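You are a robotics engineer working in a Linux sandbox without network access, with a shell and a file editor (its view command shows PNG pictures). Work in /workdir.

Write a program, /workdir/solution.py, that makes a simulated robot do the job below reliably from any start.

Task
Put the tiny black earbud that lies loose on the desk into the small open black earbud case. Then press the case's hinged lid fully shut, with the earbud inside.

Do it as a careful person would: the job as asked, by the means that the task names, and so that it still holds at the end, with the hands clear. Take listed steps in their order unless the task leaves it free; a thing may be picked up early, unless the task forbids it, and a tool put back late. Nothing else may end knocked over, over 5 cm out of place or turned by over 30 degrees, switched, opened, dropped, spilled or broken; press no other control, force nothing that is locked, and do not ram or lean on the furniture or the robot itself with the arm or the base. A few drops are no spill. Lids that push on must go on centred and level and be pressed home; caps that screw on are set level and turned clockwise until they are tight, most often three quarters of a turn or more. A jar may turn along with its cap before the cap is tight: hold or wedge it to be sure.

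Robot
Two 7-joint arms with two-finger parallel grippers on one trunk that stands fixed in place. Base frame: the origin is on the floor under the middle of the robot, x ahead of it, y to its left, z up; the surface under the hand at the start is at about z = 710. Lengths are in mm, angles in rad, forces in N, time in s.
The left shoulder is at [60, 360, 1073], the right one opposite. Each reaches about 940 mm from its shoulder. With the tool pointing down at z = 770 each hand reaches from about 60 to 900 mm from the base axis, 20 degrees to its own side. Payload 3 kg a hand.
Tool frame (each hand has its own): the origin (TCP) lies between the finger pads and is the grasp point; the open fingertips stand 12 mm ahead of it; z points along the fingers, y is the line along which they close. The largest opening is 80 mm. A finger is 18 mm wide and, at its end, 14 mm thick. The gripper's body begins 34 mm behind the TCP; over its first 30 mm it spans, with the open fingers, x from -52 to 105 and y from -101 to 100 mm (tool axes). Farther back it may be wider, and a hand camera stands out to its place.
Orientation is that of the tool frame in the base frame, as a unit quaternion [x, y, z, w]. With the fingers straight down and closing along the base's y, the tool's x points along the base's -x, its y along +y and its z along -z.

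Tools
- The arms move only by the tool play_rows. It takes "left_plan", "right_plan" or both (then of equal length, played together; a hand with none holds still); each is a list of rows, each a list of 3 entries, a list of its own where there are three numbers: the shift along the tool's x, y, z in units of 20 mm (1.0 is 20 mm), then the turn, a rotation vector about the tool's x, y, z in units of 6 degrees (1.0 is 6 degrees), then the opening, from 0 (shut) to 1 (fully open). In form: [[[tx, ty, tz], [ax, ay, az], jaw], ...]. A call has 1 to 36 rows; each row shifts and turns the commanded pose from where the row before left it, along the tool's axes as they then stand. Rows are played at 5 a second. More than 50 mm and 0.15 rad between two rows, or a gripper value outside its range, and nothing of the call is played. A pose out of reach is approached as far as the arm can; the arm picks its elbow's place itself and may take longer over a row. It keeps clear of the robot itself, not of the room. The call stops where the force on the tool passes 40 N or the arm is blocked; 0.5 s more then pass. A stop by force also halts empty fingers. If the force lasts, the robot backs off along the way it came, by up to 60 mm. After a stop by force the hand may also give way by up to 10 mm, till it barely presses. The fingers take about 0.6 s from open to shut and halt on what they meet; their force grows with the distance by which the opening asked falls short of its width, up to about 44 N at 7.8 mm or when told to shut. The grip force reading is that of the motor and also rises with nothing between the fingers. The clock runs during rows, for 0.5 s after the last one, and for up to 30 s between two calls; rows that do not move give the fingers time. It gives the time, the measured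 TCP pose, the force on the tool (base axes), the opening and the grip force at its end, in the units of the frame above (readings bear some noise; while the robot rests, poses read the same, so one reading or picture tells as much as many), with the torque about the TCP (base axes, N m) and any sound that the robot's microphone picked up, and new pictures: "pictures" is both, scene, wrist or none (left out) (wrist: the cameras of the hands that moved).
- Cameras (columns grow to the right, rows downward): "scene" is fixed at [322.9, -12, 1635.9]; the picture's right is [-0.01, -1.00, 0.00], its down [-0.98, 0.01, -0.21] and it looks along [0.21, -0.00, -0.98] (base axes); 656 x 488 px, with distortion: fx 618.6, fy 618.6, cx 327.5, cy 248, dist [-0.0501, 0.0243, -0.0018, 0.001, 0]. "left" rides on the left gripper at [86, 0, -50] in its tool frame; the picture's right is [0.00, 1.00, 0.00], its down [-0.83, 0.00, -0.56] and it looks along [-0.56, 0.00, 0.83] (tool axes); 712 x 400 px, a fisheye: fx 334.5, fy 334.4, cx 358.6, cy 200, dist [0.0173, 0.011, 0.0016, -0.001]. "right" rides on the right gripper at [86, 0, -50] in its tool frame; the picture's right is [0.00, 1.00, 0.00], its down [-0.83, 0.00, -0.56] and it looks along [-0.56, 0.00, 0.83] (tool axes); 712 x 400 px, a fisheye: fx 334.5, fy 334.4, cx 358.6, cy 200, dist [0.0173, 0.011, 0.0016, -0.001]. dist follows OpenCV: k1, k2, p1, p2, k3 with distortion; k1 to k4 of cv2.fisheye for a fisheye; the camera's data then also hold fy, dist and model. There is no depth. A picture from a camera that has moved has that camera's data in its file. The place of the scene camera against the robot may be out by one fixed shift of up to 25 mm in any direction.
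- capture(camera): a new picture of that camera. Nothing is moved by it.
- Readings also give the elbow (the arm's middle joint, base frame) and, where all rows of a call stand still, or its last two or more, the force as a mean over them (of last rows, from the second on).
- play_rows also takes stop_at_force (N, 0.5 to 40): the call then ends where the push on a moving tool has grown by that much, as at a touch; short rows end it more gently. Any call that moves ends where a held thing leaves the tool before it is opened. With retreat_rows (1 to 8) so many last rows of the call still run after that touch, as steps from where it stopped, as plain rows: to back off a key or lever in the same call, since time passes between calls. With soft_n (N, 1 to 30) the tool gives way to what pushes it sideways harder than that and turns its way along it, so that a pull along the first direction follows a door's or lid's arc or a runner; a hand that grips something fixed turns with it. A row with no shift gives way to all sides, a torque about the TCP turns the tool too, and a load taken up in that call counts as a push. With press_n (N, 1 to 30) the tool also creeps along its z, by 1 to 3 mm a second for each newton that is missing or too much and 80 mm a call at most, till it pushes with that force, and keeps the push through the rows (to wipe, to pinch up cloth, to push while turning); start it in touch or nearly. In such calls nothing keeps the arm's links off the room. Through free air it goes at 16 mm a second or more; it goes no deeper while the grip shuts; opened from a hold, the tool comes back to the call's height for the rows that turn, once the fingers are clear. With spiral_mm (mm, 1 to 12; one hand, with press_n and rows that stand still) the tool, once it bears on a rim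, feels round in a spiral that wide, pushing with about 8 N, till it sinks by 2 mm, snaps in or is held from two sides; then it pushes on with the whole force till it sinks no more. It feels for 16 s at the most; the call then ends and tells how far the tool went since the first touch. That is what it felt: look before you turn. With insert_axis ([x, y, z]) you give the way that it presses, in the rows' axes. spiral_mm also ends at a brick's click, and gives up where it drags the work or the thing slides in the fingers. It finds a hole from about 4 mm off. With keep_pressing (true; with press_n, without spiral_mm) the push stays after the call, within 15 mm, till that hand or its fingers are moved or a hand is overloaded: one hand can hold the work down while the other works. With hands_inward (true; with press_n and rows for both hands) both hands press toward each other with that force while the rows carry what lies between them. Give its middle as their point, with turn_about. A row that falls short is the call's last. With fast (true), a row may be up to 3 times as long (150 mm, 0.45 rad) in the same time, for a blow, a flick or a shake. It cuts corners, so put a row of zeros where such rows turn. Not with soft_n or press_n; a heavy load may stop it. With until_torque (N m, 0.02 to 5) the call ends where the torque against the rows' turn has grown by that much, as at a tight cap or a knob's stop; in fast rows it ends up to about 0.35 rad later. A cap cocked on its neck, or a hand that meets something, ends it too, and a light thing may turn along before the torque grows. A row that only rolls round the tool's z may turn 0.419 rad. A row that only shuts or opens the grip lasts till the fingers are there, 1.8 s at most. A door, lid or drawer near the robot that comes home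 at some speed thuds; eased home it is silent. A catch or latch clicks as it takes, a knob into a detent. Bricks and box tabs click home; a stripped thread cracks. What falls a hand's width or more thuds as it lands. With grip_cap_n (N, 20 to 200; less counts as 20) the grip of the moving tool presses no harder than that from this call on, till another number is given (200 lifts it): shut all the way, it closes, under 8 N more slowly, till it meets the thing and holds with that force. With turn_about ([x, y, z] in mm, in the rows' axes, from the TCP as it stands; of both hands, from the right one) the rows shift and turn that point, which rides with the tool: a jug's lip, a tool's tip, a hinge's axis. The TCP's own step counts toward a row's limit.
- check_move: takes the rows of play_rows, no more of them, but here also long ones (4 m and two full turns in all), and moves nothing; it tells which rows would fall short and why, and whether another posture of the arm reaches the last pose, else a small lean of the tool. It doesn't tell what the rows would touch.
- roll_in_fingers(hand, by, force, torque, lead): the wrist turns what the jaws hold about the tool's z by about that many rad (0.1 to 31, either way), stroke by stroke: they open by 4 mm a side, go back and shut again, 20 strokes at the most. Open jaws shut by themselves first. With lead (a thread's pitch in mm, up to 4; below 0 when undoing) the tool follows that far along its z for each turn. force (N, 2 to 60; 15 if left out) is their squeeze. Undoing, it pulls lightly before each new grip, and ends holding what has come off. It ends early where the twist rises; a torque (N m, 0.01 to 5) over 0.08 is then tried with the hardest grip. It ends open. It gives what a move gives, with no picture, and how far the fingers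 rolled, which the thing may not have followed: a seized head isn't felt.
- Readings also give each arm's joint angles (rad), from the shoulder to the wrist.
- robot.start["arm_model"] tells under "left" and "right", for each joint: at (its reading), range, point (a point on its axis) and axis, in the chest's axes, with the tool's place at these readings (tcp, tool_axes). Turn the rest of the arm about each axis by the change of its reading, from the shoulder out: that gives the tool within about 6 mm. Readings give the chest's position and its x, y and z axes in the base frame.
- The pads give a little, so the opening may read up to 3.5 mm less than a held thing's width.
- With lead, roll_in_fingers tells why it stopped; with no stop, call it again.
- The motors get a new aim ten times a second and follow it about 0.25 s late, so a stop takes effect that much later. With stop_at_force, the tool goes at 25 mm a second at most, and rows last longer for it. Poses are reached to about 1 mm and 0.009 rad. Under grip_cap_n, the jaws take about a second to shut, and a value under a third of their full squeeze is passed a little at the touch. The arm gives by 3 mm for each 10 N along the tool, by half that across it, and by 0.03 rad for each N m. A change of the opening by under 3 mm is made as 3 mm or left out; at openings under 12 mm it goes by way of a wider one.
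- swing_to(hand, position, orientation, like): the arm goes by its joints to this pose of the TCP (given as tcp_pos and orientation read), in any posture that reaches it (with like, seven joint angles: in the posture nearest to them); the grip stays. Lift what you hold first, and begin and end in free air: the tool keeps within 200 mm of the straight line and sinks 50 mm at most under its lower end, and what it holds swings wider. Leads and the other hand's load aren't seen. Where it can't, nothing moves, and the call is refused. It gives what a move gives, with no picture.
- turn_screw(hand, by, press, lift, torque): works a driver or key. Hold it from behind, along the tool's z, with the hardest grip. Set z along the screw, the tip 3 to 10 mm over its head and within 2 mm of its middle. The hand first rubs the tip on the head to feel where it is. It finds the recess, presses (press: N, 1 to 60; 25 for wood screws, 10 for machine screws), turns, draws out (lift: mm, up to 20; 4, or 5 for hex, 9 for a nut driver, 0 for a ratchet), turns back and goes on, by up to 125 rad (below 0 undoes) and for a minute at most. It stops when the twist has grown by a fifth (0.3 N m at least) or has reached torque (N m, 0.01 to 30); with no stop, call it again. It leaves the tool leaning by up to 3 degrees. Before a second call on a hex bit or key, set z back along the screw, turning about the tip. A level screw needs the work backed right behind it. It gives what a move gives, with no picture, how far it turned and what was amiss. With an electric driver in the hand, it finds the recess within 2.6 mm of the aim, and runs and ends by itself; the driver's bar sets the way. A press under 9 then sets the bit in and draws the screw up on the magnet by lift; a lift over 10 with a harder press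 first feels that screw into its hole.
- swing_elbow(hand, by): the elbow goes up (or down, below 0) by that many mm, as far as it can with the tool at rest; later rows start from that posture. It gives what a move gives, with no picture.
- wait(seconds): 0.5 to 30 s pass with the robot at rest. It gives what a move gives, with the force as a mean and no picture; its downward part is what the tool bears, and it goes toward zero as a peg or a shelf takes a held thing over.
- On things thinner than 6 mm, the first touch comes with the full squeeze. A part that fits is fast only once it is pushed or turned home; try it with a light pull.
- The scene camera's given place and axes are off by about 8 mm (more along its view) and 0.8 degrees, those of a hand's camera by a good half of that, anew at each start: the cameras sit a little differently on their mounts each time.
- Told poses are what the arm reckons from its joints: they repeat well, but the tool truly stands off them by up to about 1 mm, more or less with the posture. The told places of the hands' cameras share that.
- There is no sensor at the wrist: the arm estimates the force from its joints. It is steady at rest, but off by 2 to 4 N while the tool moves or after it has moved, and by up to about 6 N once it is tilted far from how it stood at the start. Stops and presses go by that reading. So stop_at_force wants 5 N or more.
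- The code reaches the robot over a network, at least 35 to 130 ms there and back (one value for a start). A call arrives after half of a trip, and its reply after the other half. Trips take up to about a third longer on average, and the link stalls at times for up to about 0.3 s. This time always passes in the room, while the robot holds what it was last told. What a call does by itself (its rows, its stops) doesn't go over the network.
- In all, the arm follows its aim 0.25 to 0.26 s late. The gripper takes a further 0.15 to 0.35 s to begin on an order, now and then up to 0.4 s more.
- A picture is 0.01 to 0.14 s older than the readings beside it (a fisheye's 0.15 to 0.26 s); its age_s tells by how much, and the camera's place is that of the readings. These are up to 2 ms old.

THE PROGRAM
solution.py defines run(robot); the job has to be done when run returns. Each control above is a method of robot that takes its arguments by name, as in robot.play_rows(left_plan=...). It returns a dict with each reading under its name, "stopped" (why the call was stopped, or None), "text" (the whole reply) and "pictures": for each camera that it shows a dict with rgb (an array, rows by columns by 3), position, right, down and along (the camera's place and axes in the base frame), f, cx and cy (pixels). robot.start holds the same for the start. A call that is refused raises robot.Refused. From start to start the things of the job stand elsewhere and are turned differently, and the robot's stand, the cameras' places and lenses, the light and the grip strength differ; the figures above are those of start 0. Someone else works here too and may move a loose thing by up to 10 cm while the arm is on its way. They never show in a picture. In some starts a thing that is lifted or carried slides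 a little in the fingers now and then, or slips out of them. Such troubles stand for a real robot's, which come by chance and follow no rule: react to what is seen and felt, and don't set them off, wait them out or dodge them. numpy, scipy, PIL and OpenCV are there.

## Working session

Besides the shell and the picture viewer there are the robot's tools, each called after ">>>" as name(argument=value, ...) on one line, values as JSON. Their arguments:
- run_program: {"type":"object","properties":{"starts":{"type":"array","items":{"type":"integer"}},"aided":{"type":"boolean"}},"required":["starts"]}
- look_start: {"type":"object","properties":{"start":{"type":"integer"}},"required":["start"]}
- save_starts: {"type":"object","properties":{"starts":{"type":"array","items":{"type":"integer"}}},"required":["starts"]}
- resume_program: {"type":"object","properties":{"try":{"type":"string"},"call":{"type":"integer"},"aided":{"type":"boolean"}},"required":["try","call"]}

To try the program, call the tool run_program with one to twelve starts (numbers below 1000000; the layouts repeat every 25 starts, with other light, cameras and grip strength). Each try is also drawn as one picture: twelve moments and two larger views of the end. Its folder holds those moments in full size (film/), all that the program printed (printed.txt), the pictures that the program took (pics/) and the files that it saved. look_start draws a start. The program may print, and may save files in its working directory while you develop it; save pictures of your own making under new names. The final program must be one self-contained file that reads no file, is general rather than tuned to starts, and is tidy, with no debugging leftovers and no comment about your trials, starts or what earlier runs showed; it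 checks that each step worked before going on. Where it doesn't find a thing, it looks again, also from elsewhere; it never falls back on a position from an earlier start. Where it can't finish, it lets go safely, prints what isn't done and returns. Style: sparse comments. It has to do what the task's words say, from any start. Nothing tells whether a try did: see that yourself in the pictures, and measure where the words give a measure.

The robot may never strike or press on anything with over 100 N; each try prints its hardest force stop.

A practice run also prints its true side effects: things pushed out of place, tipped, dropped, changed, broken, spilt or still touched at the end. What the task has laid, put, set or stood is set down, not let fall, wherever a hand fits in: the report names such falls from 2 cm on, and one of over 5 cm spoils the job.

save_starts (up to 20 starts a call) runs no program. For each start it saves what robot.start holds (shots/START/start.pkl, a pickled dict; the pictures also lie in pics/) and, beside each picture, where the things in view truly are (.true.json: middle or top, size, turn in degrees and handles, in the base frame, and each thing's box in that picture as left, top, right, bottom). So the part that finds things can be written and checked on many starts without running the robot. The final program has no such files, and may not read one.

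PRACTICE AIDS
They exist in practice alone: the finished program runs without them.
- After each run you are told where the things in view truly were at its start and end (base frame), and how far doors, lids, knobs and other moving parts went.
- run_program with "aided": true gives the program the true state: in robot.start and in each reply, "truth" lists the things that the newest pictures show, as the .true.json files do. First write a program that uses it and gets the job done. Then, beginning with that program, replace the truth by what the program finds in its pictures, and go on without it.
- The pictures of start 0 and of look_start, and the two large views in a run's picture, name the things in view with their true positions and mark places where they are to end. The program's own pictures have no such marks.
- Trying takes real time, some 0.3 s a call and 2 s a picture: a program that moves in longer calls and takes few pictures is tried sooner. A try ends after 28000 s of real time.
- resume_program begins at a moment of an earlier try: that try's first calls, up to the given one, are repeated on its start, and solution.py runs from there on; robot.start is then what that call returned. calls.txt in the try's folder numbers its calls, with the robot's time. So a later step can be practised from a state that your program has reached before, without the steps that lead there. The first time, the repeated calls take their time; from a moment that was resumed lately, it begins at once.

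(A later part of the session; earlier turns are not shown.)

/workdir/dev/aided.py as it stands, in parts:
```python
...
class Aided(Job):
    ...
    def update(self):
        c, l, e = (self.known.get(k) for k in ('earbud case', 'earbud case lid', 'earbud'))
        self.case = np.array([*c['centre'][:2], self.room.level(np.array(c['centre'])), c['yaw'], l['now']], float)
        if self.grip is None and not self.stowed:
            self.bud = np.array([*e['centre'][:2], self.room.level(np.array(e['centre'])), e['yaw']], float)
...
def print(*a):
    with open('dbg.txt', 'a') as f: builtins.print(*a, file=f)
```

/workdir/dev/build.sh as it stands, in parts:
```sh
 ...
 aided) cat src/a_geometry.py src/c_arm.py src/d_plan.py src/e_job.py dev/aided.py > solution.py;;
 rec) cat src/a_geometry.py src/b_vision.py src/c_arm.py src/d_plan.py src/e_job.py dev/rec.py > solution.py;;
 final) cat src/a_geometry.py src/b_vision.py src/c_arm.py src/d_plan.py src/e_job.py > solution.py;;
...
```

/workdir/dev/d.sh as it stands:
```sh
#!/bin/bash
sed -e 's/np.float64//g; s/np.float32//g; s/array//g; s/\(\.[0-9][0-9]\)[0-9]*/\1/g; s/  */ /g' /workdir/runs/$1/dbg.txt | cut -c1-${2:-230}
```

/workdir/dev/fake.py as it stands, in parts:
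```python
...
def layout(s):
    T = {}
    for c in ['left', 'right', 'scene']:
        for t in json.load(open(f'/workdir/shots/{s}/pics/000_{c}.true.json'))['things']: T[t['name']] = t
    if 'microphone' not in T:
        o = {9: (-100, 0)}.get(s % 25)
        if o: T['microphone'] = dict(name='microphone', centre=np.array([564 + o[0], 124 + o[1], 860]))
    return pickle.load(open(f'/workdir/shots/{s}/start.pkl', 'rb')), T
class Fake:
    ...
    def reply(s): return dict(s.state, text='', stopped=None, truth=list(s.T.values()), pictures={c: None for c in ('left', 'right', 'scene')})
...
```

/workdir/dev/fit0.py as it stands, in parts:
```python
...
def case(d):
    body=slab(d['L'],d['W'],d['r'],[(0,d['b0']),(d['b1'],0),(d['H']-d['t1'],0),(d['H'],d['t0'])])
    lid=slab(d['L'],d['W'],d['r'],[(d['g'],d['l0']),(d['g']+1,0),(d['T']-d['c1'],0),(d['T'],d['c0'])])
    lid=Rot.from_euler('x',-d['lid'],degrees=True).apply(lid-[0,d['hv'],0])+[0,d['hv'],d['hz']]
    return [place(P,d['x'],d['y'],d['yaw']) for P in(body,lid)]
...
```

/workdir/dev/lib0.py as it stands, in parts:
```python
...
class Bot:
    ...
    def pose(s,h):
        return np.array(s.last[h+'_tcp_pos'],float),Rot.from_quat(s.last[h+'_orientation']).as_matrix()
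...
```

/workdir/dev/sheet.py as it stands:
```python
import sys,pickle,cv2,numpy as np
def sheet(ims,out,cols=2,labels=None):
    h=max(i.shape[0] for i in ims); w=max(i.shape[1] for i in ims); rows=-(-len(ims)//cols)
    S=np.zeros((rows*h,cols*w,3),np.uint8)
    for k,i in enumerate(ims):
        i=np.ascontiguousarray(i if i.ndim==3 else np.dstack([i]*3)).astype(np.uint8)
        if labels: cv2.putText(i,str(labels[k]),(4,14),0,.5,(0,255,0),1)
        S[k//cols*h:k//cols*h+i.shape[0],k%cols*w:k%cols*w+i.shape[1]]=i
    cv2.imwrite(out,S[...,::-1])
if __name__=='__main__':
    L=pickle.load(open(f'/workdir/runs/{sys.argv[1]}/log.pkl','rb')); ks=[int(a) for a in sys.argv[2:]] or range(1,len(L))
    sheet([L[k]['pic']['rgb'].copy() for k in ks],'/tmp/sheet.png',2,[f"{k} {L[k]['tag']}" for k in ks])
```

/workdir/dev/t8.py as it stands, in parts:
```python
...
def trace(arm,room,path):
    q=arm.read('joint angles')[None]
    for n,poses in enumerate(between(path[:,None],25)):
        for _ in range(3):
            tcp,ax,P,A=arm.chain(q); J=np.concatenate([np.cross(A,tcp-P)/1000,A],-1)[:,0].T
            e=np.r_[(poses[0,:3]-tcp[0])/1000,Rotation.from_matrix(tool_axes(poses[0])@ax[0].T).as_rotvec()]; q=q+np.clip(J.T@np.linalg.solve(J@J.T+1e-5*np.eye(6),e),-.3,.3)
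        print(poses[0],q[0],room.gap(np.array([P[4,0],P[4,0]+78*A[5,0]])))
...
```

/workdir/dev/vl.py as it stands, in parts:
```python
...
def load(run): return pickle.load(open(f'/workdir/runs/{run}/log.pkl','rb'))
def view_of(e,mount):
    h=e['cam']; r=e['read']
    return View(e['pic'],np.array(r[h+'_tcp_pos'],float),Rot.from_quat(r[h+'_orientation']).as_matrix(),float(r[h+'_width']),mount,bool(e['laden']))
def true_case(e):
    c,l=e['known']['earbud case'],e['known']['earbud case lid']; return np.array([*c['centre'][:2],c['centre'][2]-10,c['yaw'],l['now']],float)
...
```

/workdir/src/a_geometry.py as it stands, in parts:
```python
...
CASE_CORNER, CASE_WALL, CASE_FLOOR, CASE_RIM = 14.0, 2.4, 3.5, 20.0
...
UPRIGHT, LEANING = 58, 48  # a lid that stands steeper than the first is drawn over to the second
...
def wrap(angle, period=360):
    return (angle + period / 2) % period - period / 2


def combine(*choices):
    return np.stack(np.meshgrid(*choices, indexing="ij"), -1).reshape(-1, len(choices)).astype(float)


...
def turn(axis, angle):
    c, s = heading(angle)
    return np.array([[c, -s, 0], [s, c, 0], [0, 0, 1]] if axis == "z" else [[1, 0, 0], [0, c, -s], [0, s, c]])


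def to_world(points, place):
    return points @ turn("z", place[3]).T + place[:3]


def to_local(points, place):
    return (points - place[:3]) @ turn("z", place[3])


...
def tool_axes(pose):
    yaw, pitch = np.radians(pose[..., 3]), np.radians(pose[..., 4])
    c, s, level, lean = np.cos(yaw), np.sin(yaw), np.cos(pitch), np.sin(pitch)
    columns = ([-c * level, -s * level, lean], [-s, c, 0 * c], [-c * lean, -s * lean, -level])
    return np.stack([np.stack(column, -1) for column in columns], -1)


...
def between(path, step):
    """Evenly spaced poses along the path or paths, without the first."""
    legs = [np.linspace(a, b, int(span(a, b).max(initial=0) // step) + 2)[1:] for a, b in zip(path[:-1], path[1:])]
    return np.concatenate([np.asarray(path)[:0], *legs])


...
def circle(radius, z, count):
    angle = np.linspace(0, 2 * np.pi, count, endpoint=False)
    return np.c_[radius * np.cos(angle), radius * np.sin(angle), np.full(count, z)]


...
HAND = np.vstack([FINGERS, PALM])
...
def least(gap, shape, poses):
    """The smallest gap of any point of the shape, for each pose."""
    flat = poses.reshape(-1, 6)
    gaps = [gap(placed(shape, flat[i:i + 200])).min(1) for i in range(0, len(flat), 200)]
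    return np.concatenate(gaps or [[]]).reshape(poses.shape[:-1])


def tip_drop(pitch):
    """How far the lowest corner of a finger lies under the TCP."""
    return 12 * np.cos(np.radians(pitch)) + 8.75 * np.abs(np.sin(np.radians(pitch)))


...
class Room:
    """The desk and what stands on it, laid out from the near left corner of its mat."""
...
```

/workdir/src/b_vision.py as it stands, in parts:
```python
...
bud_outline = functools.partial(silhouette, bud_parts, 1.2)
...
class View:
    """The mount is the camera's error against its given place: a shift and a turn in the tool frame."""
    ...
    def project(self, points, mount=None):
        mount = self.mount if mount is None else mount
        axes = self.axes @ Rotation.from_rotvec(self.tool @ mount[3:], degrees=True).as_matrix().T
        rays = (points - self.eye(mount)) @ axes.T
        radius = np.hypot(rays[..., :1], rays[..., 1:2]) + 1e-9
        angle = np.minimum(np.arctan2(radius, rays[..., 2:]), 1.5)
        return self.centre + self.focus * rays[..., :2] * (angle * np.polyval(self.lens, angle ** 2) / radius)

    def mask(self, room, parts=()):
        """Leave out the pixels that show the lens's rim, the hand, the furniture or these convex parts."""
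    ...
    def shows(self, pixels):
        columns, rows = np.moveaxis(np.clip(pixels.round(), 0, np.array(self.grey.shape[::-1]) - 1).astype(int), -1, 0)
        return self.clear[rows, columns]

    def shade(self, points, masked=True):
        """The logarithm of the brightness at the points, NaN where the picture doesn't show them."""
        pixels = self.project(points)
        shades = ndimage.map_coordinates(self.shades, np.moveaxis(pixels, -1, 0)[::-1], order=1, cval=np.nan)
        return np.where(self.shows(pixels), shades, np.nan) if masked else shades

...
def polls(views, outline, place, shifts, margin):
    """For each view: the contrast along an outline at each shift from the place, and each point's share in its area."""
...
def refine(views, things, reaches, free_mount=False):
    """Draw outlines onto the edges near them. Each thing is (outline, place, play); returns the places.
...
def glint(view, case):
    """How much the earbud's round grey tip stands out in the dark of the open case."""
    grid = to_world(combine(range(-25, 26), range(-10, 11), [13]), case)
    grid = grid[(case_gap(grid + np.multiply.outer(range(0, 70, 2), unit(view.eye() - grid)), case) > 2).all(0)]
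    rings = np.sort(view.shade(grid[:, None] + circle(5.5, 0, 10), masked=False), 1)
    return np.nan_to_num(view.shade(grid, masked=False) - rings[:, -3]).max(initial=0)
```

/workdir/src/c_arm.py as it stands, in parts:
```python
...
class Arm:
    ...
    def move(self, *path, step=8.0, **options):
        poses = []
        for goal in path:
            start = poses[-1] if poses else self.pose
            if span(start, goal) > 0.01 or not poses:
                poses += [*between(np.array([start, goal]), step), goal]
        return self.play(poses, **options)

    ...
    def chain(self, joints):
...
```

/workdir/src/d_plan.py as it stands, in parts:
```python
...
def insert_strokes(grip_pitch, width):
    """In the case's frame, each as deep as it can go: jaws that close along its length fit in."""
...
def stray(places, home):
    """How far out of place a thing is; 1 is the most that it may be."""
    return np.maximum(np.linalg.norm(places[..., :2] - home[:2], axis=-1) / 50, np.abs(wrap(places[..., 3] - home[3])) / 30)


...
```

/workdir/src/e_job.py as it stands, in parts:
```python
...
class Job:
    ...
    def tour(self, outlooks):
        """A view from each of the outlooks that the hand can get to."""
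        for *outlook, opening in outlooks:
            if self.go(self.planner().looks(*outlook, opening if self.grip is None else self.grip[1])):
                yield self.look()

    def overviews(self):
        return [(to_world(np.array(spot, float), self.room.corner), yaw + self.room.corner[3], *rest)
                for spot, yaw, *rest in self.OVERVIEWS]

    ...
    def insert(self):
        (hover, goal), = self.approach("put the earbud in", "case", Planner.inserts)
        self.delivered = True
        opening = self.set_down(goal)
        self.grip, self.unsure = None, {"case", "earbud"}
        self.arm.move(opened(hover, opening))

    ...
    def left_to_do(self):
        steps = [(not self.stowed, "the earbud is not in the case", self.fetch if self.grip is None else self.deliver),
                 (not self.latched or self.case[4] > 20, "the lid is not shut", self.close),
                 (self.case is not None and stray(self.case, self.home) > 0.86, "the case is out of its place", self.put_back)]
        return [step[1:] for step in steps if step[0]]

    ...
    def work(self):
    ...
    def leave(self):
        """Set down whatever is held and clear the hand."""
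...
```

```bash
cd /workdir; dev/d.sh 020_start107 330 | grep -v '^ truth'
```

```text
find_desk call 0 cpu 1 
calibrate call 5 cpu 2 [450. -40. 710. 0.]
 go right ('6', ([ 537., 70., 1022., 0., 20., 44.]))
 go right ('5', ([580., -3., 926., 90., 0., 10.]))
 calibrate 2 ((0.90), ([442.74, -42.06, 710. , -0.12]))
 find_case 2 ((0.86), ([607.81, 5.38, 710. , 227.7 , 100.75]))
 find_bud 2 ((0.96), ([683.57, 115.49, 710. , 331.9 ]))
fetch call 11 cpu 6 
 go right ('159', ([663., 107., 725., -66., 10., 80.]))
 slip 3 ((0.91), (0.00), ([ 0. , -1.5, 0. ]))
deliver call 18 cpu 21 
 go right ('15', ([607., 6., 735., -32., -6., 14.]))
 slip 4 ((0.69), (0.00), ([ 0.75, -0.75, 0. ]))
 STOP 23 stopped in row 2 (right hand): the force on the tool changed by as much as was asked; the commanded pose now lies on the row's line, as far along as the tool got | clock: 72.0 / left_tcp_pos: [389.7, 439.8, 1079.9] / left_orientation: [0.00, 1.0, 0.0, 0.0] / left_ft_force: [-1.3, -1.4, 0.8] / left_ft_torque: [-0.04, 0.1
recover call 23 cpu 28 
survey call 25 cpu 28 
 go right ('9', ([611., 3., 820., -32., 12., 14.]))
 find_case 5 ((0.62), ([609. , 4.77, 710. , 225.39, 80.84]))
 go right ('14', ([600., -5., 857., 48., 12., 14.]))
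 find_case 6 ((0.91), ([608.7 , 5.7 , 710. , 227.38, 100.89]))
deliver call 31 cpu 33 
 go right ('12', ([609., 5., 730., 137., 6., 14.]))
 slip 7 ((0.92), (0.00), ([0., 0., 0.]))
 STOP 36 stopped in row 3 (right hand): the force on the tool changed by as much as was asked; the commanded pose now lies on the row's line, as far along as the tool got | clock: 97.5 / left_tcp_pos: [389.7, 439.9, 1079.9] / left_orientation: [0.00, 1.0, 0.0, 0.0] / left_ft_force: [-1.0, -1.4, 1.5] / left_ft_torque: [-0.03, 0.0
recover call 36 cpu 36 
survey call 38 cpu 36 
 go right ('10', ([601., -3., 819., 227., 17., 14.]))
 find_case 8 ((0.71), ([609.2 , 5.7 , 710. , 227.18, 100.97]))
deliver call 41 cpu 40 
 go right ('11', ([610., 5., 730., 137., 6., 14.]))
 slip 9 ((0.92), (0.00), ([0., 0., 0.]))
 STOP 46 stopped in row 3 (right hand): the force on the tool changed by as much as was asked; the commanded pose now lies on the row's line, as far along as the tool got | clock: 118.7 / left_tcp_pos: [389.7, 439.8, 1080.0] / left_orientation: [0.00, 1.0, 0.0, 0.0] / left_ft_force: [-0.7, 0.1, 1.1] / left_ft_torque: [0.06, -0.1
recover call 46 cpu 41 
survey call 48 cpu 41 
 go right ('10', ([601., -3., 819., 227., 17., 14.]))
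 find_case 10 ((0.73), ([609.91, 6.83, 710. , 227.59, 101.17]))
deliver call 51 cpu 44 
 go right ('11', ([610., 6., 730., 138., 6., 14.]))
 slip 11 ((0.91), (0.00), ([ 0.75, -0.75, 0. ]))
 STOP 56 stopped in row 5 (right hand): the force on the tool changed by as much as was asked; the commanded pose now lies on the row's line, as far along as the tool got | clock: 139.3 / left_tcp_pos: [389.6, 439.8, 1080.0] / left_orientation: [0.00, 1.0, 0.0, 0.0] / left_ft_force: [0.4, 0.9, 2.3] / left_ft_torque: [0.0, 0.03, 
recover call 56 cpu 45 
survey call 58 cpu 45 
 go right ('30', ([593., -13., 816., 48., -3., 14.]))
 find_case 12 ((0.90), ([614.82, 4.1 , 710. , 227.92, 101.85]))
deliver call 61 cpu 47 
 go right ('11', ([615., 4., 730., 138., 6., 14.]))
 slip 13 ((0.92), (0.00), ([0., 0., 0.]))
 STOP 66 stopped in row 3 (right hand): the force on the tool changed by as much as was asked; the commanded pose now lies on the row's line, as far along as the tool got | clock: 157.3 / left_tcp_pos: [389.7, 439.8, 1080.0] / left_orientation: [0.00, 1.0, 0.0, 0.0] / left_ft_force: [0.8, -0.9, 2.2] / left_ft_torque: [0.1, 0.04,
recover call 66 cpu 47 
survey call 68 cpu 47 
 go right ('10', ([607., -5., 819., 228., 17., 14.]))
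 find_case 14 ((0.69), ([616.63, 2.9 , 710. , 227.65, 100.91]))
 go right ('35', ([599., 24., 855., -52., 7., 14.]))
 find_case 15 ((0.55), ([614.64, 5.56, 710. , 232.42, 92.68]))
 STOP 76 stopped in row 10 (right hand): the held thing left the tool; the commanded pose is now the measured one | clock: 184.5 / left_tcp_pos: [389.7, 439.9, 1079.9] / left_orientation: [0.00, 1.0, 0.0, 0.0] / left_ft_force: [0.2, 0.2, 0.8] / left_ft_torque: [-0.02, 0.06, -0.09] / left_width: 80.0 / left_grip_force: 0.0 / left
 heard: thud
recover call 76 cpu 55 
 heard: thud, thud
survey call 78 cpu 55 
 go right ('4', ([627., 2., 819., -8., 17., 60.]))
 find_case 16 ((0.78), ([616.85, 2.4 , 710. , 227.38, 99.02]))
 find_bud 16 ((0.37), ([609.76, 29.51, 710. , 234.25]))
 glint 16 0.47
close call 81 cpu 59 
 go right ('2', ([604., 14., 785., -13., 0., 0.]))
 slip 17 ((0.65), (0.00), ([ 2.25, -0.75, 0. ]))
 feel -0.3
survey call 93 cpu 60 
 go right ('3', ([631., -1., 819., -13., 17., 60.]))
 find_case 18 ((0.80), ([624.26, -5.08, 710. , 233.54, 25.14]))
close call 96 cpu 61 
 go right ('2', ([630., -9., 772., 14., 0., 0.]))
 slip 19 ((0.79), (0.0), ([0.75, 0. , 0. ]))
 heard: click
survey call 102 cpu 63 
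 go right ('8', ([627., -5., 820., 14., 12., 60.]))
 find_case 20 ((0.89), ([623.95, -3.88, 710. , 234.49, -8.12]))
None call 105 cpu 64 
 go right ('8', ([ 390., -440., 1080., 0., 0., 80.]))
```

```bash
cd /workdir/dev; cat > s1.py <<'E'
from vl import *
L=load(sys.argv[1]); ims=[]; lab=[]
x0,x1,y0,y1=[int(a) for a in sys.argv[2].split(',')]
for k in sys.argv[4:]:
    e=L[int(k)]; im=(255*(e['pic']['rgb']/255.)**.6).astype(np.uint8)[y0:y1,x0:x1]; f=float(sys.argv[3]); ims.append(cv2.resize(im,None,fx=f,fy=f)); lab.append(k+' '+str(e['tag']))
    b=e['known']['earbud']; r=e['read']; h=e['cam']
    if b: print(k,'bud in tool',((np.array(b['centre'])-r[h+'_tcp_pos'])@Rot.from_quat(r[h+'_orientation']).as_matrix()).round(1),b['yaw'],r[h+'_width'])
sheet(ims,'/workdir/dev_a.png',max(1,1100//ims[0].shape[1]),lab)
E
python s1.py 020_start107 230,490,130,400 1.4 3 4 7 9 13 16
```

```text
3 bud in tool [-7.6 21.9 38. ] -28.0 80.0
4 bud in tool [ 7.9  0.3 14.6] -32.0 13.9
7 bud in tool [ 7.8 -0.2 14. ] 138.0 13.9
9 bud in tool [ 8.6  0.4 13.9] 137.0 13.9
13 bud in tool [ 7.9  0.5 15.3] 138.0 13.9
```

View /workdir/dev_a.png

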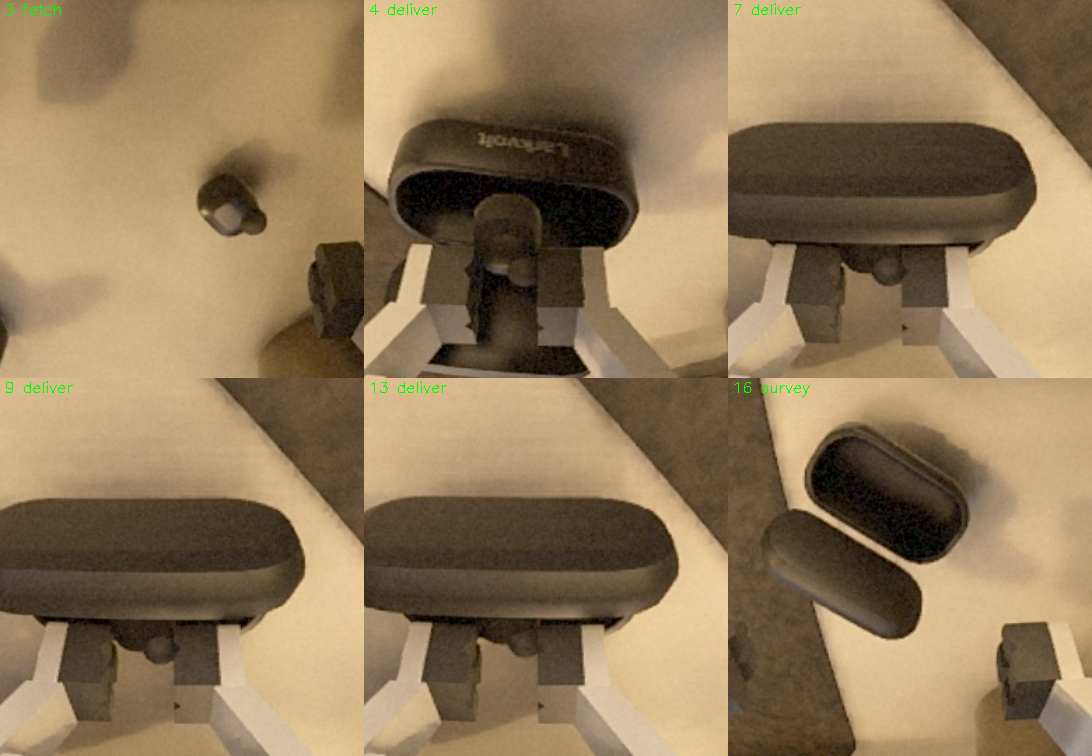

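```bash
cd /workdir/dev; cat > s2.py <<'E'
from vl import *
for r in sorted(p.split('/')[-2] for p in glob.glob('/workdir/runs/*/log.pkl')):
    if r[:3]<sys.argv[1]: continue
    last=None
    for k,e in enumerate(load(r)):
        b=e['known']['earbud']; rd=e['read']; h=e['cam']
        if not b or h+'_tcp_pos' not in rd: continue
        R=Rot.from_quat(rd[h+'_orientation']).as_matrix(); yaw=np.degrees(np.arctan2(-R[0,1],R[1,1])); pitch=np.degrees(np.arctan2(R[2,0],-R[2,2]))
        p=(np.array(b['centre'])-rd[h+'_tcp_pos'])@R
        if e['tag'] in('fetch','bud') and np.linalg.norm(p)<70: last='pitch %.0f open %.0f aside %.0f dyaw %.0f'%(pitch,rd[h+'_width'],p[1],wrap(b['yaw']-yaw,180)); exp=np.array([0,0,6-1.5-tip_drop(pitch)])@tool_axes(np.array([0,0,0,0,pitch]))
        if e['laden'] and last: print(r,k,last,'| off',(p-exp).round(1),'w',rd[h+'_width'],'dyaw %.0f'%wrap(b['yaw']-yaw,180)); last=None
E
python s2.py 013
```

```text
013_start0 4 pitch 0 open 47 aside 0 dyaw -1 | off [ 0.2 -0.3  0.9] w 14.3 dyaw 0
013_start10 4 pitch 0 open 46 aside -0 dyaw -14 | off [-3.7  0.5 -0.8] w 14.4 dyaw 0
013_start16 6 pitch 10 open 46 aside -1 dyaw 6 | off [-1.1  0.3  0.8] w 14.4 dyaw -0
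013_start19 4 pitch -18 open 46 aside 1 dyaw 74 | off [-0.7  0.6  0.7] w 17.4 dyaw 89
013_start22 7 pitch -18 open 46 aside 1 dyaw 84 | off [-0.4 -0.7 -0.1] w 17.4 dyaw -89
013_start3 4 pitch -0 open 46 aside 0 dyaw 0 | off [-0.2  0.5  0.1] w 14.4 dyaw 0
014_start0 4 pitch -0 open 47 aside -0 dyaw -1 | off [0.5 0.3 2.6] w 14.3 dyaw -0
015_start0 4 pitch -0 open 47 aside 0 dyaw -1 | off [ 0.2 -0.8  2.3] w 14.3 dyaw 0
015_start18 6 pitch -0 open 46 aside 0 dyaw -67 | off [ 1.4 -0.6  1.2] w 17.3 dyaw -90
016_start23 4 pitch -30 open 45 aside 0 dyaw 30 | off [-0.8 -0.1 -0.2] w 20.8 dyaw 29
016_start5 6 pitch -30 open 80 aside 25 dyaw 3 | off [-1.1  0.4  1.3] w 14.3 dyaw 0
016_start7 4 pitch 10 open 80 aside 22 dyaw 38 | off [-0.   0.9 -0.1] w 14.4 dyaw 0
017_start100 4 pitch -0 open 47 aside 2 dyaw -1 | off [-1.4  0.8 -0.4] w 14.5 dyaw -0
018_start101 10 pitch 0 open 45 aside 1 dyaw -9 | off [1.4 0.2 1.6] w 14.3 dyaw -0
018_start102 4 pitch -25 open 80 aside -22 dyaw -76 | off [-2.9  0.5  1.8] w 17.4 dyaw 90
018_start104 4 pitch -10 open 46 aside -1 dyaw -1 | off [ 0.3 -0.1  1.1] w 14.5 dyaw 0
018_start105 6 pitch -30 open 80 aside 27 dyaw 3 | off [0.7 0.4 1. ] w 14.2 dyaw -0
018_start107 4 pitch 10 open 80 aside 22 dyaw 38 | off [ 1.9 -0.2  0.2] w 20.6 dyaw 27
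018_start108 6 pitch 0 open 46 aside -0 dyaw 3 | off [-0.3 -0.   0.2] w 14.4 dyaw -0
020_start102 4 pitch -25 open 64 aside -17 dyaw -76 | off [-0.5  0.2  2.5] w 17.4 dyaw 90
020_start103 4 pitch 0 open 46 aside 1 dyaw 0 | off [-0.5  0.   2.5] w 14.4 dyaw 0
020_start104 4 pitch -10 open 46 aside -1 dyaw -1 | off [-0.6 -0.1  0.2] w 14.5 dyaw 0
020_start106 4 pitch 0 open 46 aside -1 dyaw -84 | off [-0.7  0.1 -0.3] w 17.4 dyaw 89
020_start107 4 pitch 10 open 80 aside 22 dyaw 38 | off [9.5 0.3 5.9] w 13.9 dyaw -0
```

```bash
cd /workdir/dev; cat > g1.py <<'E'
from vl import *
C=pickle.load(open('calib.pkl','rb')); D=[]
for r in sorted(p.split('/')[-2] for p in glob.glob('/workdir/runs/*/log.pkl')):
    if r[:3]<'013' : continue
    L=load(r); room=Room.__new__(Room)
    if not D: R=Room(np.zeros(4))
    for k,e in enumerate(L):
        if 'mount' not in e:
            if (r,e['cam']) not in C: continue
            e['mount'],e['corner']=C[r,e['cam']]
        elif e['tag']=='calibrate':
            nx=[x for x in L[k:] if x['tag']!='calibrate' and x['cam']==e['cam']]
            if not nx: continue
            e['mount'],e['corner']=nx[0]['mount'],nx[0]['corner']
        elif e['tag']=='find_desk': continue
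        if not e['known']['earbud case'] or not e['known']['earbud case lid'] or e['laden']: continue
        c=true_case(e); R.corner=e['corner']; v=view_of(e,e['mount']); eye=to_local(v.eye(),c)
        if c[4]<75 or eye[2]<1.1*np.hypot(*eye[:2]) or eye[1]>30 or np.linalg.norm(eye)>290: continue
        v.mask(R)
        if not v.shows(v.project(to_world(combine([-25,0,25],[-10,10],[13]),c))).all(): continue
        c,=refine([v],[(case_outline,c,[2,2,0,2,3])],(2,1,.7))
        b=e['known']['earbud']; bl=to_local(np.array(b['centre']),c) if b else np.array([99,99,99.])
        inside=int(abs(bl[0])<30 and abs(bl[1])<15 and bl[2]<15)
        D.append((r,k,v,c,inside,bl,eye))
pickle.dump([(r,k,v.__dict__,c,i,bl,eye) for r,k,v,c,i,bl,eye in D],open('glint.pkl','wb'))
E
cat > g2.py <<'E'
from vl import *
def data():
    for r,k,d,c,i,bl,eye in sorted(pickle.load(open('glint.pkl','rb')),key=lambda d:d[4]):
        v=View.__new__(View); v.__dict__=d; yield r,k,v,c,i,bl,eye
if __name__=='__main__':
    ims=[];lab=[]
    for r,k,v,c,i,bl,eye in data():
        g=to_world(combine(np.arange(-36,36,.45),np.arange(-22,22,.45),[13]),c); s=np.exp(v.shade(g,False)).reshape(160,-1).T-6
        desk=np.nanmedian(np.exp(v.shade(to_world(circle(60,0,30),c))))
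        ims.append(np.clip(np.nan_to_num(s)/desk*900,0,255)); lab.append('%s %.2f %d %d'%('IN' if i else 'no',glint(v,c),np.linalg.norm(eye),desk))
    sheet(ims,'/workdir/dev_a.png',8,lab); print(len(ims))
E
OMP_NUM_THREADS=1 python g1.py; python g2.py
```

```text
25
```

View /workdir/dev_a.png

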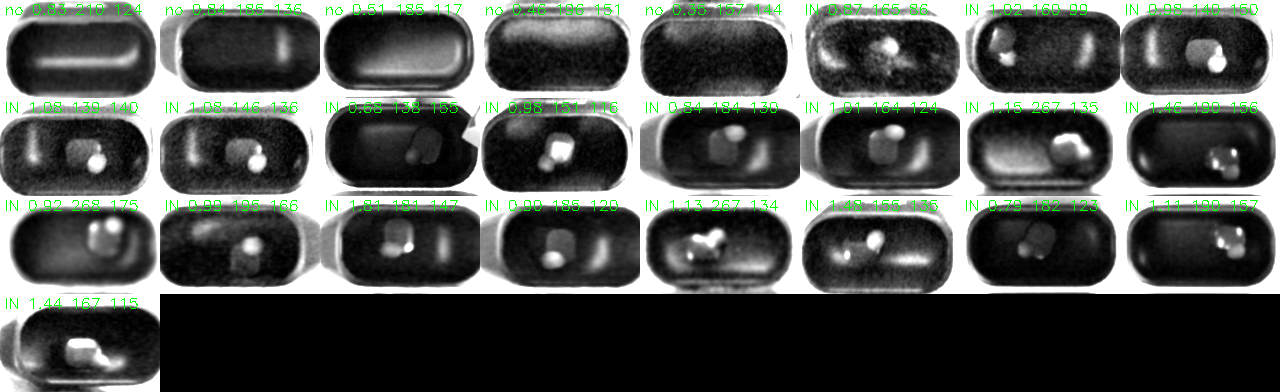

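```bash
cd /workdir/dev; cat > g3.py <<'E'
from g2 import *
def inside(view,case,m,lim):
    shifts=combine(np.arange(-22,22.1,1.2),np.arange(-8.4,8.5,1.2),[CASE_FLOOR])@turn('z',case[3]).T
    best=0
    for yaw in range(0,360,20):
        place=np.r_[case[:3],yaw]
        (votes,_),=polls([view],bud_outline,place,shifts,m)
        best=max(best,np.nan_to_num(np.clip(-votes,-lim,lim)/lim).mean(1).max())
    return best
def corner(view,case,sig,win):
    g=to_world(combine(np.arange(-26,26.1,.5),np.arange(-11,11.1,.5),[13]),case); s=np.nan_to_num(view.shade(g,False)).reshape(105,-1).astype(np.float32)
    gx=ndimage.gaussian_filter(s,sig,order=(1,0)); gy=ndimage.gaussian_filter(s,sig,order=(0,1))
    a,b,c=[ndimage.gaussian_filter(x,win) for x in (gx*gx,gy*gy,gx*gy)]
    return np.sqrt(((a+b)/2-np.hypot((a-b)/2,c)).max())*10
for r,k,v,c,i,bl,eye in data():
    print(r,k,i,np.round([inside(v,c,1,1),inside(v,c,1.5,1),inside(v,c,1.5,.5),corner(v,c,1.5,8),corner(v,c,2.5,8)],2),bl.round())
E
OMP_NUM_THREADS=1 python g3.py
```

```text
018_start101 8 0 [0.46 0.53 0.77 0.46 0.42] [-55. -65.   6.]
018_start108 4 0 [0.47 0.53 0.73 0.52 0.46] [-69. -64.   6.]
020_start101 4 0 [0.56 0.64 0.82 0.32 0.24] [ -79. -150.    6.]
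020_start107 16 0 [0.45 0.49 0.7  0.5  0.35] [99. 99. 99.]
020_start107 17 0 [0.38 0.45 0.64 0.5  0.36] [99. 99. 99.]
013_start10 8 1 [0.6  0.74 0.95 0.71 0.58] [-1.  3. 10.]
013_start19 8 1 [0.53 0.58 0.75 0.75 0.59] [-19.  -4.  11.]
013_start22 9 1 [0.7  0.87 0.99 1.24 0.9 ] [ 3.  1. 10.]
013_start22 10 1 [0.61 0.71 0.89 0.75 0.55] [ 3.  1. 10.]
013_start22 11 1 [0.65 0.77 0.9  0.78 0.56] [ 3.  2. 10.]
013_start3 5 1 [0.61 0.7  0.87 0.48 0.34] [11. -0. 10.]
016_start7 6 1 [0.75 0.79 0.93 0.94 0.82] [-1.  0. 10.]
018_start101 13 1 [0.61 0.7  0.92 0.83 0.7 ] [-0.  0. 10.]
018_start101 14 1 [0.63 0.71 0.92 0.98 0.81] [-0.  1. 10.]
018_start102 5 1 [0.86 0.87 1.   0.82 0.64] [12.  1. 10.]
018_start104 5 1 [0.63 0.76 0.94 0.88 0.62] [10.  5. 13.]
018_start105 7 1 [0.9  0.92 1.   0.64 0.47] [11. -3. 10.]
018_start107 5 1 [0.64 0.79 0.95 0.87 0.73] [ 3.  6. 10.]
018_start108 7 1 [0.73 0.8  0.94 1.07 0.78] [-2. -4. 10.]
020_start101 7 1 [0.68 0.75 0.93 0.8  0.69] [-1.  0. 10.]
020_start102 5 1 [0.64 0.69 0.85 0.93 0.75] [-7.  1. 11.]
020_start102 6 1 [0.69 0.77 0.97 0.96 0.79] [-8.  1. 11.]
020_start103 5 1 [0.7  0.8  0.99 0.63 0.47] [ 0. -3. 10.]
020_start104 5 1 [0.73 0.82 0.96 0.98 0.75] [13. -5. 13.]
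020_start106 6 1 [0.72 0.78 0.92 0.96 0.81] [-0.  5. 10.]
```

```bash
cd /workdir/dev; cat > g3.py <<'E'
from g2 import *
def inside(view,case,m):
    shifts=combine(np.arange(-22,22.1,1.2),np.arange(-8.4,8.5,1.2),[CASE_FLOOR])@turn('z',case[3]).T
    best=np.zeros(4)
    for yaw in range(0,360,20):
        place=np.r_[case[:3],yaw]
        P,N=bud_outline(view,place); P=P(place)+shifts[:,None]
        sh=[view.shade(P+d*N) for d in (-3*m,-m,m,3*m)]
        v=np.nan_to_num(np.tanh((sh[1]-sh[2])/.4)); sharp=np.nan_to_num(np.tanh(((sh[1]-sh[2])-.5*np.maximum(sh[0]-sh[1],0)-.5*np.maximum(sh[2]-sh[3],0))/.4))
        sec=np.sort([s.mean(1) for s in np.array_split(v,6,1)],0); sec2=np.sort([s.mean(1) for s in np.array_split(sharp,6,1)],0)
        best=np.maximum(best,[v.mean(1).max(),sec[:2].mean(0).max(),sharp.mean(1).max(),sec2[:3].mean(0).max()])
    return best
for r,k,v,c,i,bl,eye in data():
    print(r,k,i,inside(v,c,1),inside(v,c,1.5))
E
OMP_NUM_THREADS=1 python g3.py
```

```text
018_start101 8 0 [0.46 0.21 0.28 0.1 ] [0.53 0.34 0.36 0.13]
018_start108 4 0 [0.47 0.24 0.28 0.12] [0.53 0.27 0.39 0.19]
020_start101 4 0 [0.56 0.35 0.41 0.16] [0.64 0.43 0.48 0.27]
020_start107 16 0 [0.45 0.25 0.31 0.1 ] [0.49 0.31 0.33 0.13]
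020_start107 17 0 [0.38 0.24 0.22 0.08] [0.45 0.28 0.24 0.12]
013_start10 8 1 [0.6  0.51 0.33 0.15] [0.74 0.62 0.48 0.32]
013_start19 8 1 [0.53 0.29 0.35 0.19] [0.58 0.34 0.43 0.21]
013_start22 9 1 [0.7  0.5  0.37 0.12] [0.87 0.78 0.59 0.4 ]
013_start22 10 1 [0.61 0.4  0.39 0.15] [0.71 0.54 0.45 0.17]
013_start22 11 1 [0.65 0.48 0.35 0.14] [0.77 0.58 0.57 0.31]
013_start3 5 1 [0.61 0.42 0.5  0.16] [0.7  0.52 0.63 0.38]
016_start7 6 1 [0.75 0.4  0.58 0.31] [0.79 0.58 0.62 0.32]
018_start101 13 1 [0.61 0.39 0.46 0.25] [0.7  0.51 0.5  0.24]
018_start101 14 1 [0.63 0.4  0.47 0.17] [0.71 0.52 0.5  0.14]
018_start102 5 1 [0.83 0.73 0.58 0.45] [0.87 0.79 0.74 0.56]
018_start104 5 1 [0.63 0.42 0.33 0.1 ] [0.76 0.67 0.53 0.23]
018_start105 7 1 [0.88 0.76 0.79 0.72] [0.92 0.84 0.9  0.84]
018_start107 5 1 [0.64 0.45 0.37 0.18] [0.79 0.65 0.54 0.37]
018_start108 7 1 [0.73 0.42 0.53 0.24] [0.8  0.59 0.6  0.29]
020_start101 7 1 [0.68 0.4  0.45 0.24] [0.75 0.53 0.57 0.3 ]
020_start102 5 1 [0.61 0.46 0.36 0.22] [0.69 0.54 0.47 0.27]
020_start102 6 1 [0.69 0.51 0.34 0.18] [0.77 0.68 0.55 0.38]
020_start103 5 1 [0.7  0.5  0.53 0.34] [0.8  0.7  0.74 0.65]
020_start104 5 1 [0.73 0.5  0.42 0.16] [0.82 0.67 0.57 0.26]
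020_start106 6 1 [0.72 0.42 0.43 0.15] [0.78 0.62 0.53 0.24]
```

```bash
cd /workdir/dev; cat fake.py | head -120; ls ../shots | head -50 | tr '\n' ' '
```

```text
"""Kinematic stand-in for the robot, to test planning offline."""
import itertools, sys, pickle, json, time, numpy as np
from scipy.spatial.transform import Rotation as Rot
def load(parts):
    ns = {'__name__': 'sol'}
    exec(compile(''.join(open('/workdir/' + p).read() for p in parts), 'sol', 'exec'), ns)
    return ns
def layout(s):
    T = {}
    for c in ['left', 'right', 'scene']:
        for t in json.load(open(f'/workdir/shots/{s}/pics/000_{c}.true.json'))['things']: T[t['name']] = t
    if 'microphone' not in T:
        o = {9: (-100, 0)}.get(s % 25)
        if o: T['microphone'] = dict(name='microphone', centre=np.array([564 + o[0], 124 + o[1], 860]))
    return pickle.load(open(f'/workdir/shots/{s}/start.pkl', 'rb')), T
class Fake:
    class Refused(Exception): pass
    def __init__(s, S, start, T):
        s.start = dict(start, truth=list(T.values())); s.T = T; s.S = S; s.state = dict(start); s.arms = {h: S['Arm'](s, h) for h in ('left', 'right')}
        s.pose = {h: s.arms[h].measured() for h in s.arms}; s.held = None; s.rows = 0; s.trace = []; s.margin = 9
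    def reply(s): return dict(s.state, text='', stopped=None, truth=list(s.T.values()), pictures={c: None for c in ('left', 'right', 'scene')})
    def wait(s, seconds): return s.reply()
    def capture(s, camera): return s.reply()
    def play_rows(s, left_plan=None, right_plan=None, **kw):
        h = 'left' if left_plan else 'right'; a = s.arms[h]; p, R = s.pose[h]; q = np.array([s.state[h + '_joint angles']], float)
        for t, w, jaw in left_plan or right_plan:
            assert np.linalg.norm(t) * 20 <= 50 and np.radians(np.linalg.norm(w) * 6) <= .15, (t, w)
            s.rows += 1; p0, R0 = p, R
            p = p + R @ t * 20; R = R @ Rot.from_rotvec(np.array(w) * 6, degrees=True).as_matrix()
            for _ in range(3):
                tcp, ax, P, A = a.chain(q); J = np.concatenate([np.cross(A, tcp - P) / 1000, A], -1)[:, 0].T
                q = q + np.linalg.pinv(J) @ np.r_[(p - tcp[0]) / 1000, Rot.from_matrix(R @ ax[0].T).as_rotvec()]
            s.margin = min(s.margin, np.minimum(q - a.limits[:, 0], a.limits[:, 1] - q).min())
            c, e = s.T['earbud case'], s.T['earbud']; width = jaw * 80
            if jaw > 0: s.held = None
            elif 'grip_cap_n' in kw and s.held is None and s.T['earbud case lid']['now'] > 2:
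                s.held = e; e['centre'] = np.array(e['centre']) - R[:, 1] * ((np.array(e['centre']) - p) @ R[:, 1])
            if s.held is not None:
                t = s.held; t['centre'] = p + R @ R0.T @ (t['centre'] - p0); t['yaw'] += np.degrees(Rot.from_matrix(R @ R0.T).as_rotvec()[2]); width = 17
            s.state[h + '_width'] = width
            s.trace.append((h, np.r_[p, np.degrees(np.arctan2(-R[0, 1], R[1, 1])), np.degrees(np.arctan2(R[2, 0], -R[2, 2])), width], s.held is e))
        s.pose[h] = p, R; s.state.update({h + '_tcp_pos': p, h + '_orientation': Rot.from_matrix(R).as_quat(), h + '_joint angles': q[0]})
        return s.reply()
def teleporting(S):
    old = S['Aided'].check
    def check(self, kind):
        c = self.robot.T['earbud case']; c['centre'] = np.r_[self.case[:2], 720]; c['yaw'] = self.case[3]; self.robot.T['earbud case lid']['now'] = self.case[4]; old(self, kind)
    S['Aided'].check = check; S['Job'].feel = lambda self, pose: 0.
if __name__ == '__main__':
    np.set_printoptions(suppress=True, precision=1, linewidth=160)
    S = load(['src/a_geometry.py', 'src/c_arm.py', 'src/d_plan.py', 'src/e_job.py', 'dev/aided.py'])
    teleporting(S)
    S['print'] = (lambda *a: None) if '-q' in sys.argv else print
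    for s in [int(a) for a in sys.argv[1:] if a != '-q']:
        st, T = layout(s); r = Fake(S, st, T); job = S['Aided'](r); t = time.time(); c0 = np.array(T['earbud case']['centre']); y0 = T['earbud case']['yaw']; res = 'ok'
        try: job.run()
        except S['Retry'] as e: res = str(e)
        P = np.array([p for h, p, _ in r.trace]); Z = [p[2] for _, p, l in r.trace if l]
        print(s, res, 'room %.1f' % S['least'](job.room.gap, S['HAND'], P).min(), 'joint %.2f' % r.margin, 'rows', r.rows, 'arms', ''.join(k[0] for k, _ in itertools.groupby(h for h, _, _ in r.trace))[2:], 'fall %.0f' % (T['earbud']['centre'][2] - 719.5), 'carry z %.0f' % max(Z or [0]), 'case moved', (T['earbud case']['centre'] - c0)[:2], round(T['earbud case']['yaw'] - y0), 't %.0f' % (time.time() - t), flush=True)
0 1 10 11 12 13 14 15 16 17 18 19 2 20 21 22 23 24 25 26 27 28 29 3 30 31 32 33 34 35 36 37 38 39 4 5 6 7 8 9 
```

```bash
cd /workdir/dev; cat > sim.py <<'E'
"""Offline run of the job on a kinematic stand-in: python sim.py 0 1 2 ..."""
from fake import *
OFF={0:(0,0),1:(0,0),2:(-50,-50),3:(0,50),4:(50,-50),5:(300,0),6:(0,50),7:(0,50),8:(50,0),9:(-100,0),10:(-50,0),11:(0,0),12:(-50,-50),13:(-50,50),14:(-250,-50),15:(-100,-100),16:(100,0),17:(-200,0),18:(0,50),19:(-200,100),20:(0,50),21:(-200,0),22:(-50,50),23:(0,0),24:(0,-50)}
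S=load(['src/a_geometry.py','src/b_vision.py','src/c_arm.py','src/d_plan.py','src/e_job.py']); globals().update({k:v for k,v in S.items() if k not in('load','__name__')})
np.set_printoptions(suppress=True,precision=1,linewidth=200)
ROOM=Room(np.zeros(4))
class Bot(Fake):
    def play_rows(s,left_plan=None,right_plan=None,**kw):
        h='left' if left_plan else 'right'; a=s.arms[h]; p,R=s.pose[h]; q=np.array([s.state[h+'_joint angles']],float)
        for t,w,jaw in left_plan or right_plan:
            assert np.linalg.norm(t)*20<=50 and np.radians(np.linalg.norm(w)*6)<=.15,(t,w)
            s.rows+=1; p=p+R@t*20; R=R@Rot.from_rotvec(np.array(w)*6,degrees=True).as_matrix()
            for _ in range(3):
                tcp,ax,P,A=a.chain(q); J=np.concatenate([np.cross(A,tcp-P)/1000,A],-1)[:,0].T
                q=q+np.linalg.pinv(J)@np.r_[(p-tcp[0])/1000,Rot.from_matrix(R@ax[0].T).as_rotvec()]
            s.margin=min(s.margin,np.minimum(q-a.limits[:,0],a.limits[:,1]-q).min())
            width=jaw*80 or (s.held if s.job.arm.squeezing else 0); s.state[h+'_width']=width
            s.trace.append((h,np.r_[p,np.degrees(np.arctan2(-R[0,1],R[1,1])),np.degrees(np.arctan2(R[2,0],-R[2,2])),width],s.job.grip is not None))
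        s.pose[h]=p,R; s.state.update({h+'_tcp_pos':p,h+'_orientation':Rot.from_matrix(R).as_quat(),h+'_joint angles':q[0]})
        return dict(s.reply(),text='heard: click' if s.job.case is not None and s.job.case[4]<=UPRIGHT else '')
class Sim(Job):
    def find_desk(s):
        for arm in s.arms: arm.move(arm.home,step=35)
        s.arm.move(s.FIRST_LOOKS[0],step=35); s.room=ROOM
    def calibrate(s):
        if not s.arm.calibrated:
            list(itertools.islice(s.tour(s.overviews()),2)); s.arm.calibrated=True; s.search(None)
    def look(s): return None
    def search(s,views):
        if s.case is None: s.case,s.bud=s.truth; s.home=s.case.copy() if s.first is None else s.first
        if s.released: s.stowed=True
        s.unsure=set()
    def confirm(s,thing): return np.zeros(3)
    def feel(s,pose): return 0.
    def askew(s,*a): return 0.
    def approach(s,what,thing,*a):
        s.robot.held=35 if 'back' in what else 17
        r=Job.approach(s,what,thing,*a); g=r[0][1]; name=what.split()[0]
        room=least(s.room.gap,HAND,between(r[0],5)).min()
        s.notes.append('%s%s[p%.0f r%.0f%s]'%(name,'L'*(s.arm.side=='left'),g[4],room,' fall%.0f'%(g[2]-s.case[2]-CASE_FLOOR-1.5-tip_drop(g[4])) if what=='put the earbud in' else ' o%.0f d%.0f'%(g[5],wrap(g[3]-s.bud[3],90)) if name=='grip' else ' %.0fmm'%np.linalg.norm(r[0][2,:2]-g[:2]) if name=='draw' else ''))
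        return r
def make(n):
    st,T=layout(n); r=Bot(S,st,T); job=r.job=Sim(r); job.notes=[]; job.first=None; ROOM.corner=np.array([442.5+OFF[n%25][0],-92.5+OFF[n%25][1],710,0.])
    c,b=T['earbud case'],T['earbud']; job.truth=np.array([*c['centre'][:2],710,c['yaw'],100.]),np.array([*b['centre'][:2],710,b['yaw']],float); return r,job
def report(n,r,job):
    t=time.time(); job.work(); job.leave(); P=np.array([p for h,p,_ in r.trace]); Z=[p[2]-710 for _,p,l in r.trace if l]
    print(n,'FAIL' if job.left_to_do() else 'ok','room %.0f'%least(ROOM.gap,HAND,P).min(),'j %.2f'%r.margin,'rows',r.rows,'laden',len(Z),'z%.0f'%max(Z or [0]),'stray %.2f'%stray(job.case,job.home),'t%.0f'%(time.time()-t),*job.notes,flush=True)
if __name__=='__main__':
    for n in map(int,sys.argv[1:]): report(n,*make(n))
E
sed -i 's/if s.released: s.stowed=True/if getattr(s,"released",0) or getattr(s,"delivered",0): s.stowed=True/' sim.py
cat > t11.py <<'E'
from sim import *
for gp in (0,-30,30):
    st,c=insert_strokes(gp,17); g=st[:,1]; fall=g[:,2]-CASE_FLOOR-1.5-tip_drop(g[:,4])
    print('grip',gp,{int(p):int(fall[g[:,4]==p].min()) for p in np.unique(g[:,4])})
E
export OMP_NUM_THREADS=1; python t11.py; (python sim.py $(seq 0 2 24) > /tmp/sa.txt & python sim.py $(seq 1 2 24) > /tmp/sb.txt; wait); sort -n /tmp/s[ab].txt
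```

```text
grip 0 {-42: 10, -36: 5, -30: 5, -24: 0, -18: 1, -12: 1, -6: 1, 0: 5, 6: 1, 12: 1, 18: 1, 24: 0, 30: 5, 36: 5, 42: 10}
grip -30 {-42: 6, -36: 10, -30: 10, -24: 5, -18: 11, -12: 16, -6: 17, 0: 18, 6: 16, 12: 15, 18: 14, 24: 13, 30: 14, 36: 13, 42: 14}
grip 30 {-42: 14, -36: 13, -30: 14, -24: 13, -18: 14, -12: 15, -6: 16, 0: 18, 6: 17, 12: 16, 18: 11, 24: 5, 30: 10, 36: 10, 42: 6}
0 ok room 19 j 0.34 rows 285 laden 33 z51 stray 0.00 t7 grip[p0 r26 o46 d1] put[p-6 r26 fall10] shut[p-24 r23] shut[p-12 r24]
1 ok room 13 j 0.14 rows 416 laden 43 z49 stray 0.70 t59 draw[p48 r23 90mm] grip[p10 r59 o46 d9] put[p-18 r22 fall15] shut[p-12 r24] shut[p0 r22] put[p-30 r22]
2 ok room 19 j 0.10 rows 423 laden 61 z50 stray 0.63 t134 grip[p-25 r23 o80 d-20] put[p36 r25 fall18] draw[p30 r25 45mm] shut[p36 r23] shut[p36 r23] put[p42 r21]
3 ok room 17 j 0.34 rows 290 laden 43 z48 stray 0.00 t6 grip[p0 r44 o46 d0] put[p36 r17 fall18] shut[p24 r22] shut[p18 r27]
4 ok room 12 j 0.34 rows 296 laden 38 z78 stray 0.00 t9 grip[p-10 r25 o46 d1] put[p-24 r13 fall18] shut[p36 r23] shut[p30 r22]
5 ok room 8 j 0.29 rows 446 laden 36 z81 stray 0.00 t8 gripL[p-30 r8 o80 d-3] putL[p-36 r21 fall27] shut[p-30 r25] shut[p-36 r29]
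6 ok room 23 j 0.27 rows 257 laden 23 z47 stray 0.00 t2 grip[p0 r44 o46 d-6] put[p-24 r29 fall1] shut[p0 r24] shut[p0 r23]
7 ok room 4 j 0.30 rows 295 laden 38 z47 stray 0.00 t12 grip[p10 r4 o80 d-38] put[p-18 r22 fall2] shut[p0 r23] shut[p0 r28]
8 ok room 15 j 0.36 rows 400 laden 49 z52 stray 0.70 t37 draw[p-30 r17 75mm] grip[p10 r25 o46 d-3] put[p24 r15 fall26] shut[p0 r22] shut[p0 r22] put[p-24 r15]
9 ok room 16 j 0.29 rows 294 laden 38 z47 stray 0.00 t7 grip[p-18 r25 o80 d34] put[p-18 r21 fall14] shut[p0 r22] shut[p-24 r24]
10 ok room 20 j 0.23 rows 265 laden 25 z46 stray 0.00 t3 grip[p0 r51 o46 d14] put[p-12 r22 fall1] shut[p-42 r22] shut[p-12 r24]
11 ok room 18 j 0.14 rows 415 laden 41 z50 stray 0.70 t46 draw[p-36 r19 120mm] grip[p10 r26 o46 d-3] put[p-18 r25 fall2] shut[p-24 r22] shut[p-6 r23] put[p-24 r20]
12 ok room 17 j 0.34 rows 264 laden 27 z47 stray 0.00 t4 grip[p0 r25 o46 d1] put[p0 r23 fall10] shut[p0 r40] shut[p0 r37]
13 ok room 21 j 0.32 rows 279 laden 30 z47 stray 0.00 t3 grip[p-18 r25 o46 d5] put[p-12 r26 fall2] shut[p-30 r24] shut[p0 r24]
14 ok room 9 j 0.11 rows 332 laden 66 z158 stray 0.00 t14 grip[p10 r33 o46 d31] put[p0 r10 fall20] shut[p-6 r20] shut[p0 r23]
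15 ok room 22 j 0.17 rows 271 laden 41 z82 stray 0.00 t11 grip[p-25 r22 o80 d-20] put[p-6 r28 fall17] shut[p0 r22] shut[p0 r27]
16 ok room 17 j 0.34 rows 415 laden 41 z51 stray 0.70 t54 draw[p-42 r19 105mm] grip[p10 r28 o46 d-6] put[p-18 r19 fall2] shut[p-30 r26] shut[p-30 r26] put[p-30 r17]
17 ok room 12 j 0.17 rows 301 laden 52 z59 stray 0.00 t6 grip[p41 r16 o64 d19] put[p0 r23 fall17] shut[p0 r33] shut[p0 r39]
18 ok room 7 j 0.25 rows 465 laden 61 z79 stray 0.33 t23 draw[p12 r11 45mm] grip[p10 r26 o46 d13] put[p24 r9 fall18] shut[p24 r19] shut[p12 r19] put[p-30 r7]
19 ok room 15 j 0.35 rows 336 laden 37 z49 stray 0.00 t4 grip[p-18 r22 o46 d16] put[p0 r17 fall18] shut[p0 r20] shut[p0 r27]
20 ok room 10 j 0.25 rows 341 laden 45 z55 stray 0.81 t11 draw[p24 r23 30mm] grip[p0 r34 o46 d3] put[p-36 r21 fall18] shut[p-42 r23] shut[p-24 r24]
21 ok room 8 j 0.35 rows 455 laden 61 z143 stray 0.70 t30 draw[p12 r10 45mm] grip[p0 r64 o46 d10] put[p6 r9 fall10] shut[p6 r24] shut[p0 r23] put[p-6 r8]
22 ok room 19 j 0.22 rows 371 laden 36 z50 stray 0.70 t35 draw[p-24 r23 60mm] grip[p-18 r25 o46 d6] put[p-24 r22 fall1] shut[p-30 r21] shut[p-24 r23] put[p-24 r22]
23 ok room 7 j 0.28 rows 304 laden 54 z51 stray 0.00 t7 grip[p-30 r7 o46 d-30] put[p-24 r29 fall6] shut[p-24 r23] shut[p-18 r23]
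24 ok room 24 j 0.33 rows 264 laden 32 z49 stray 0.00 t4 grip[p-18 r24 o46 d25] put[p-12 r77 fall2] shut[p0 r42] shut[p0 r35]
```

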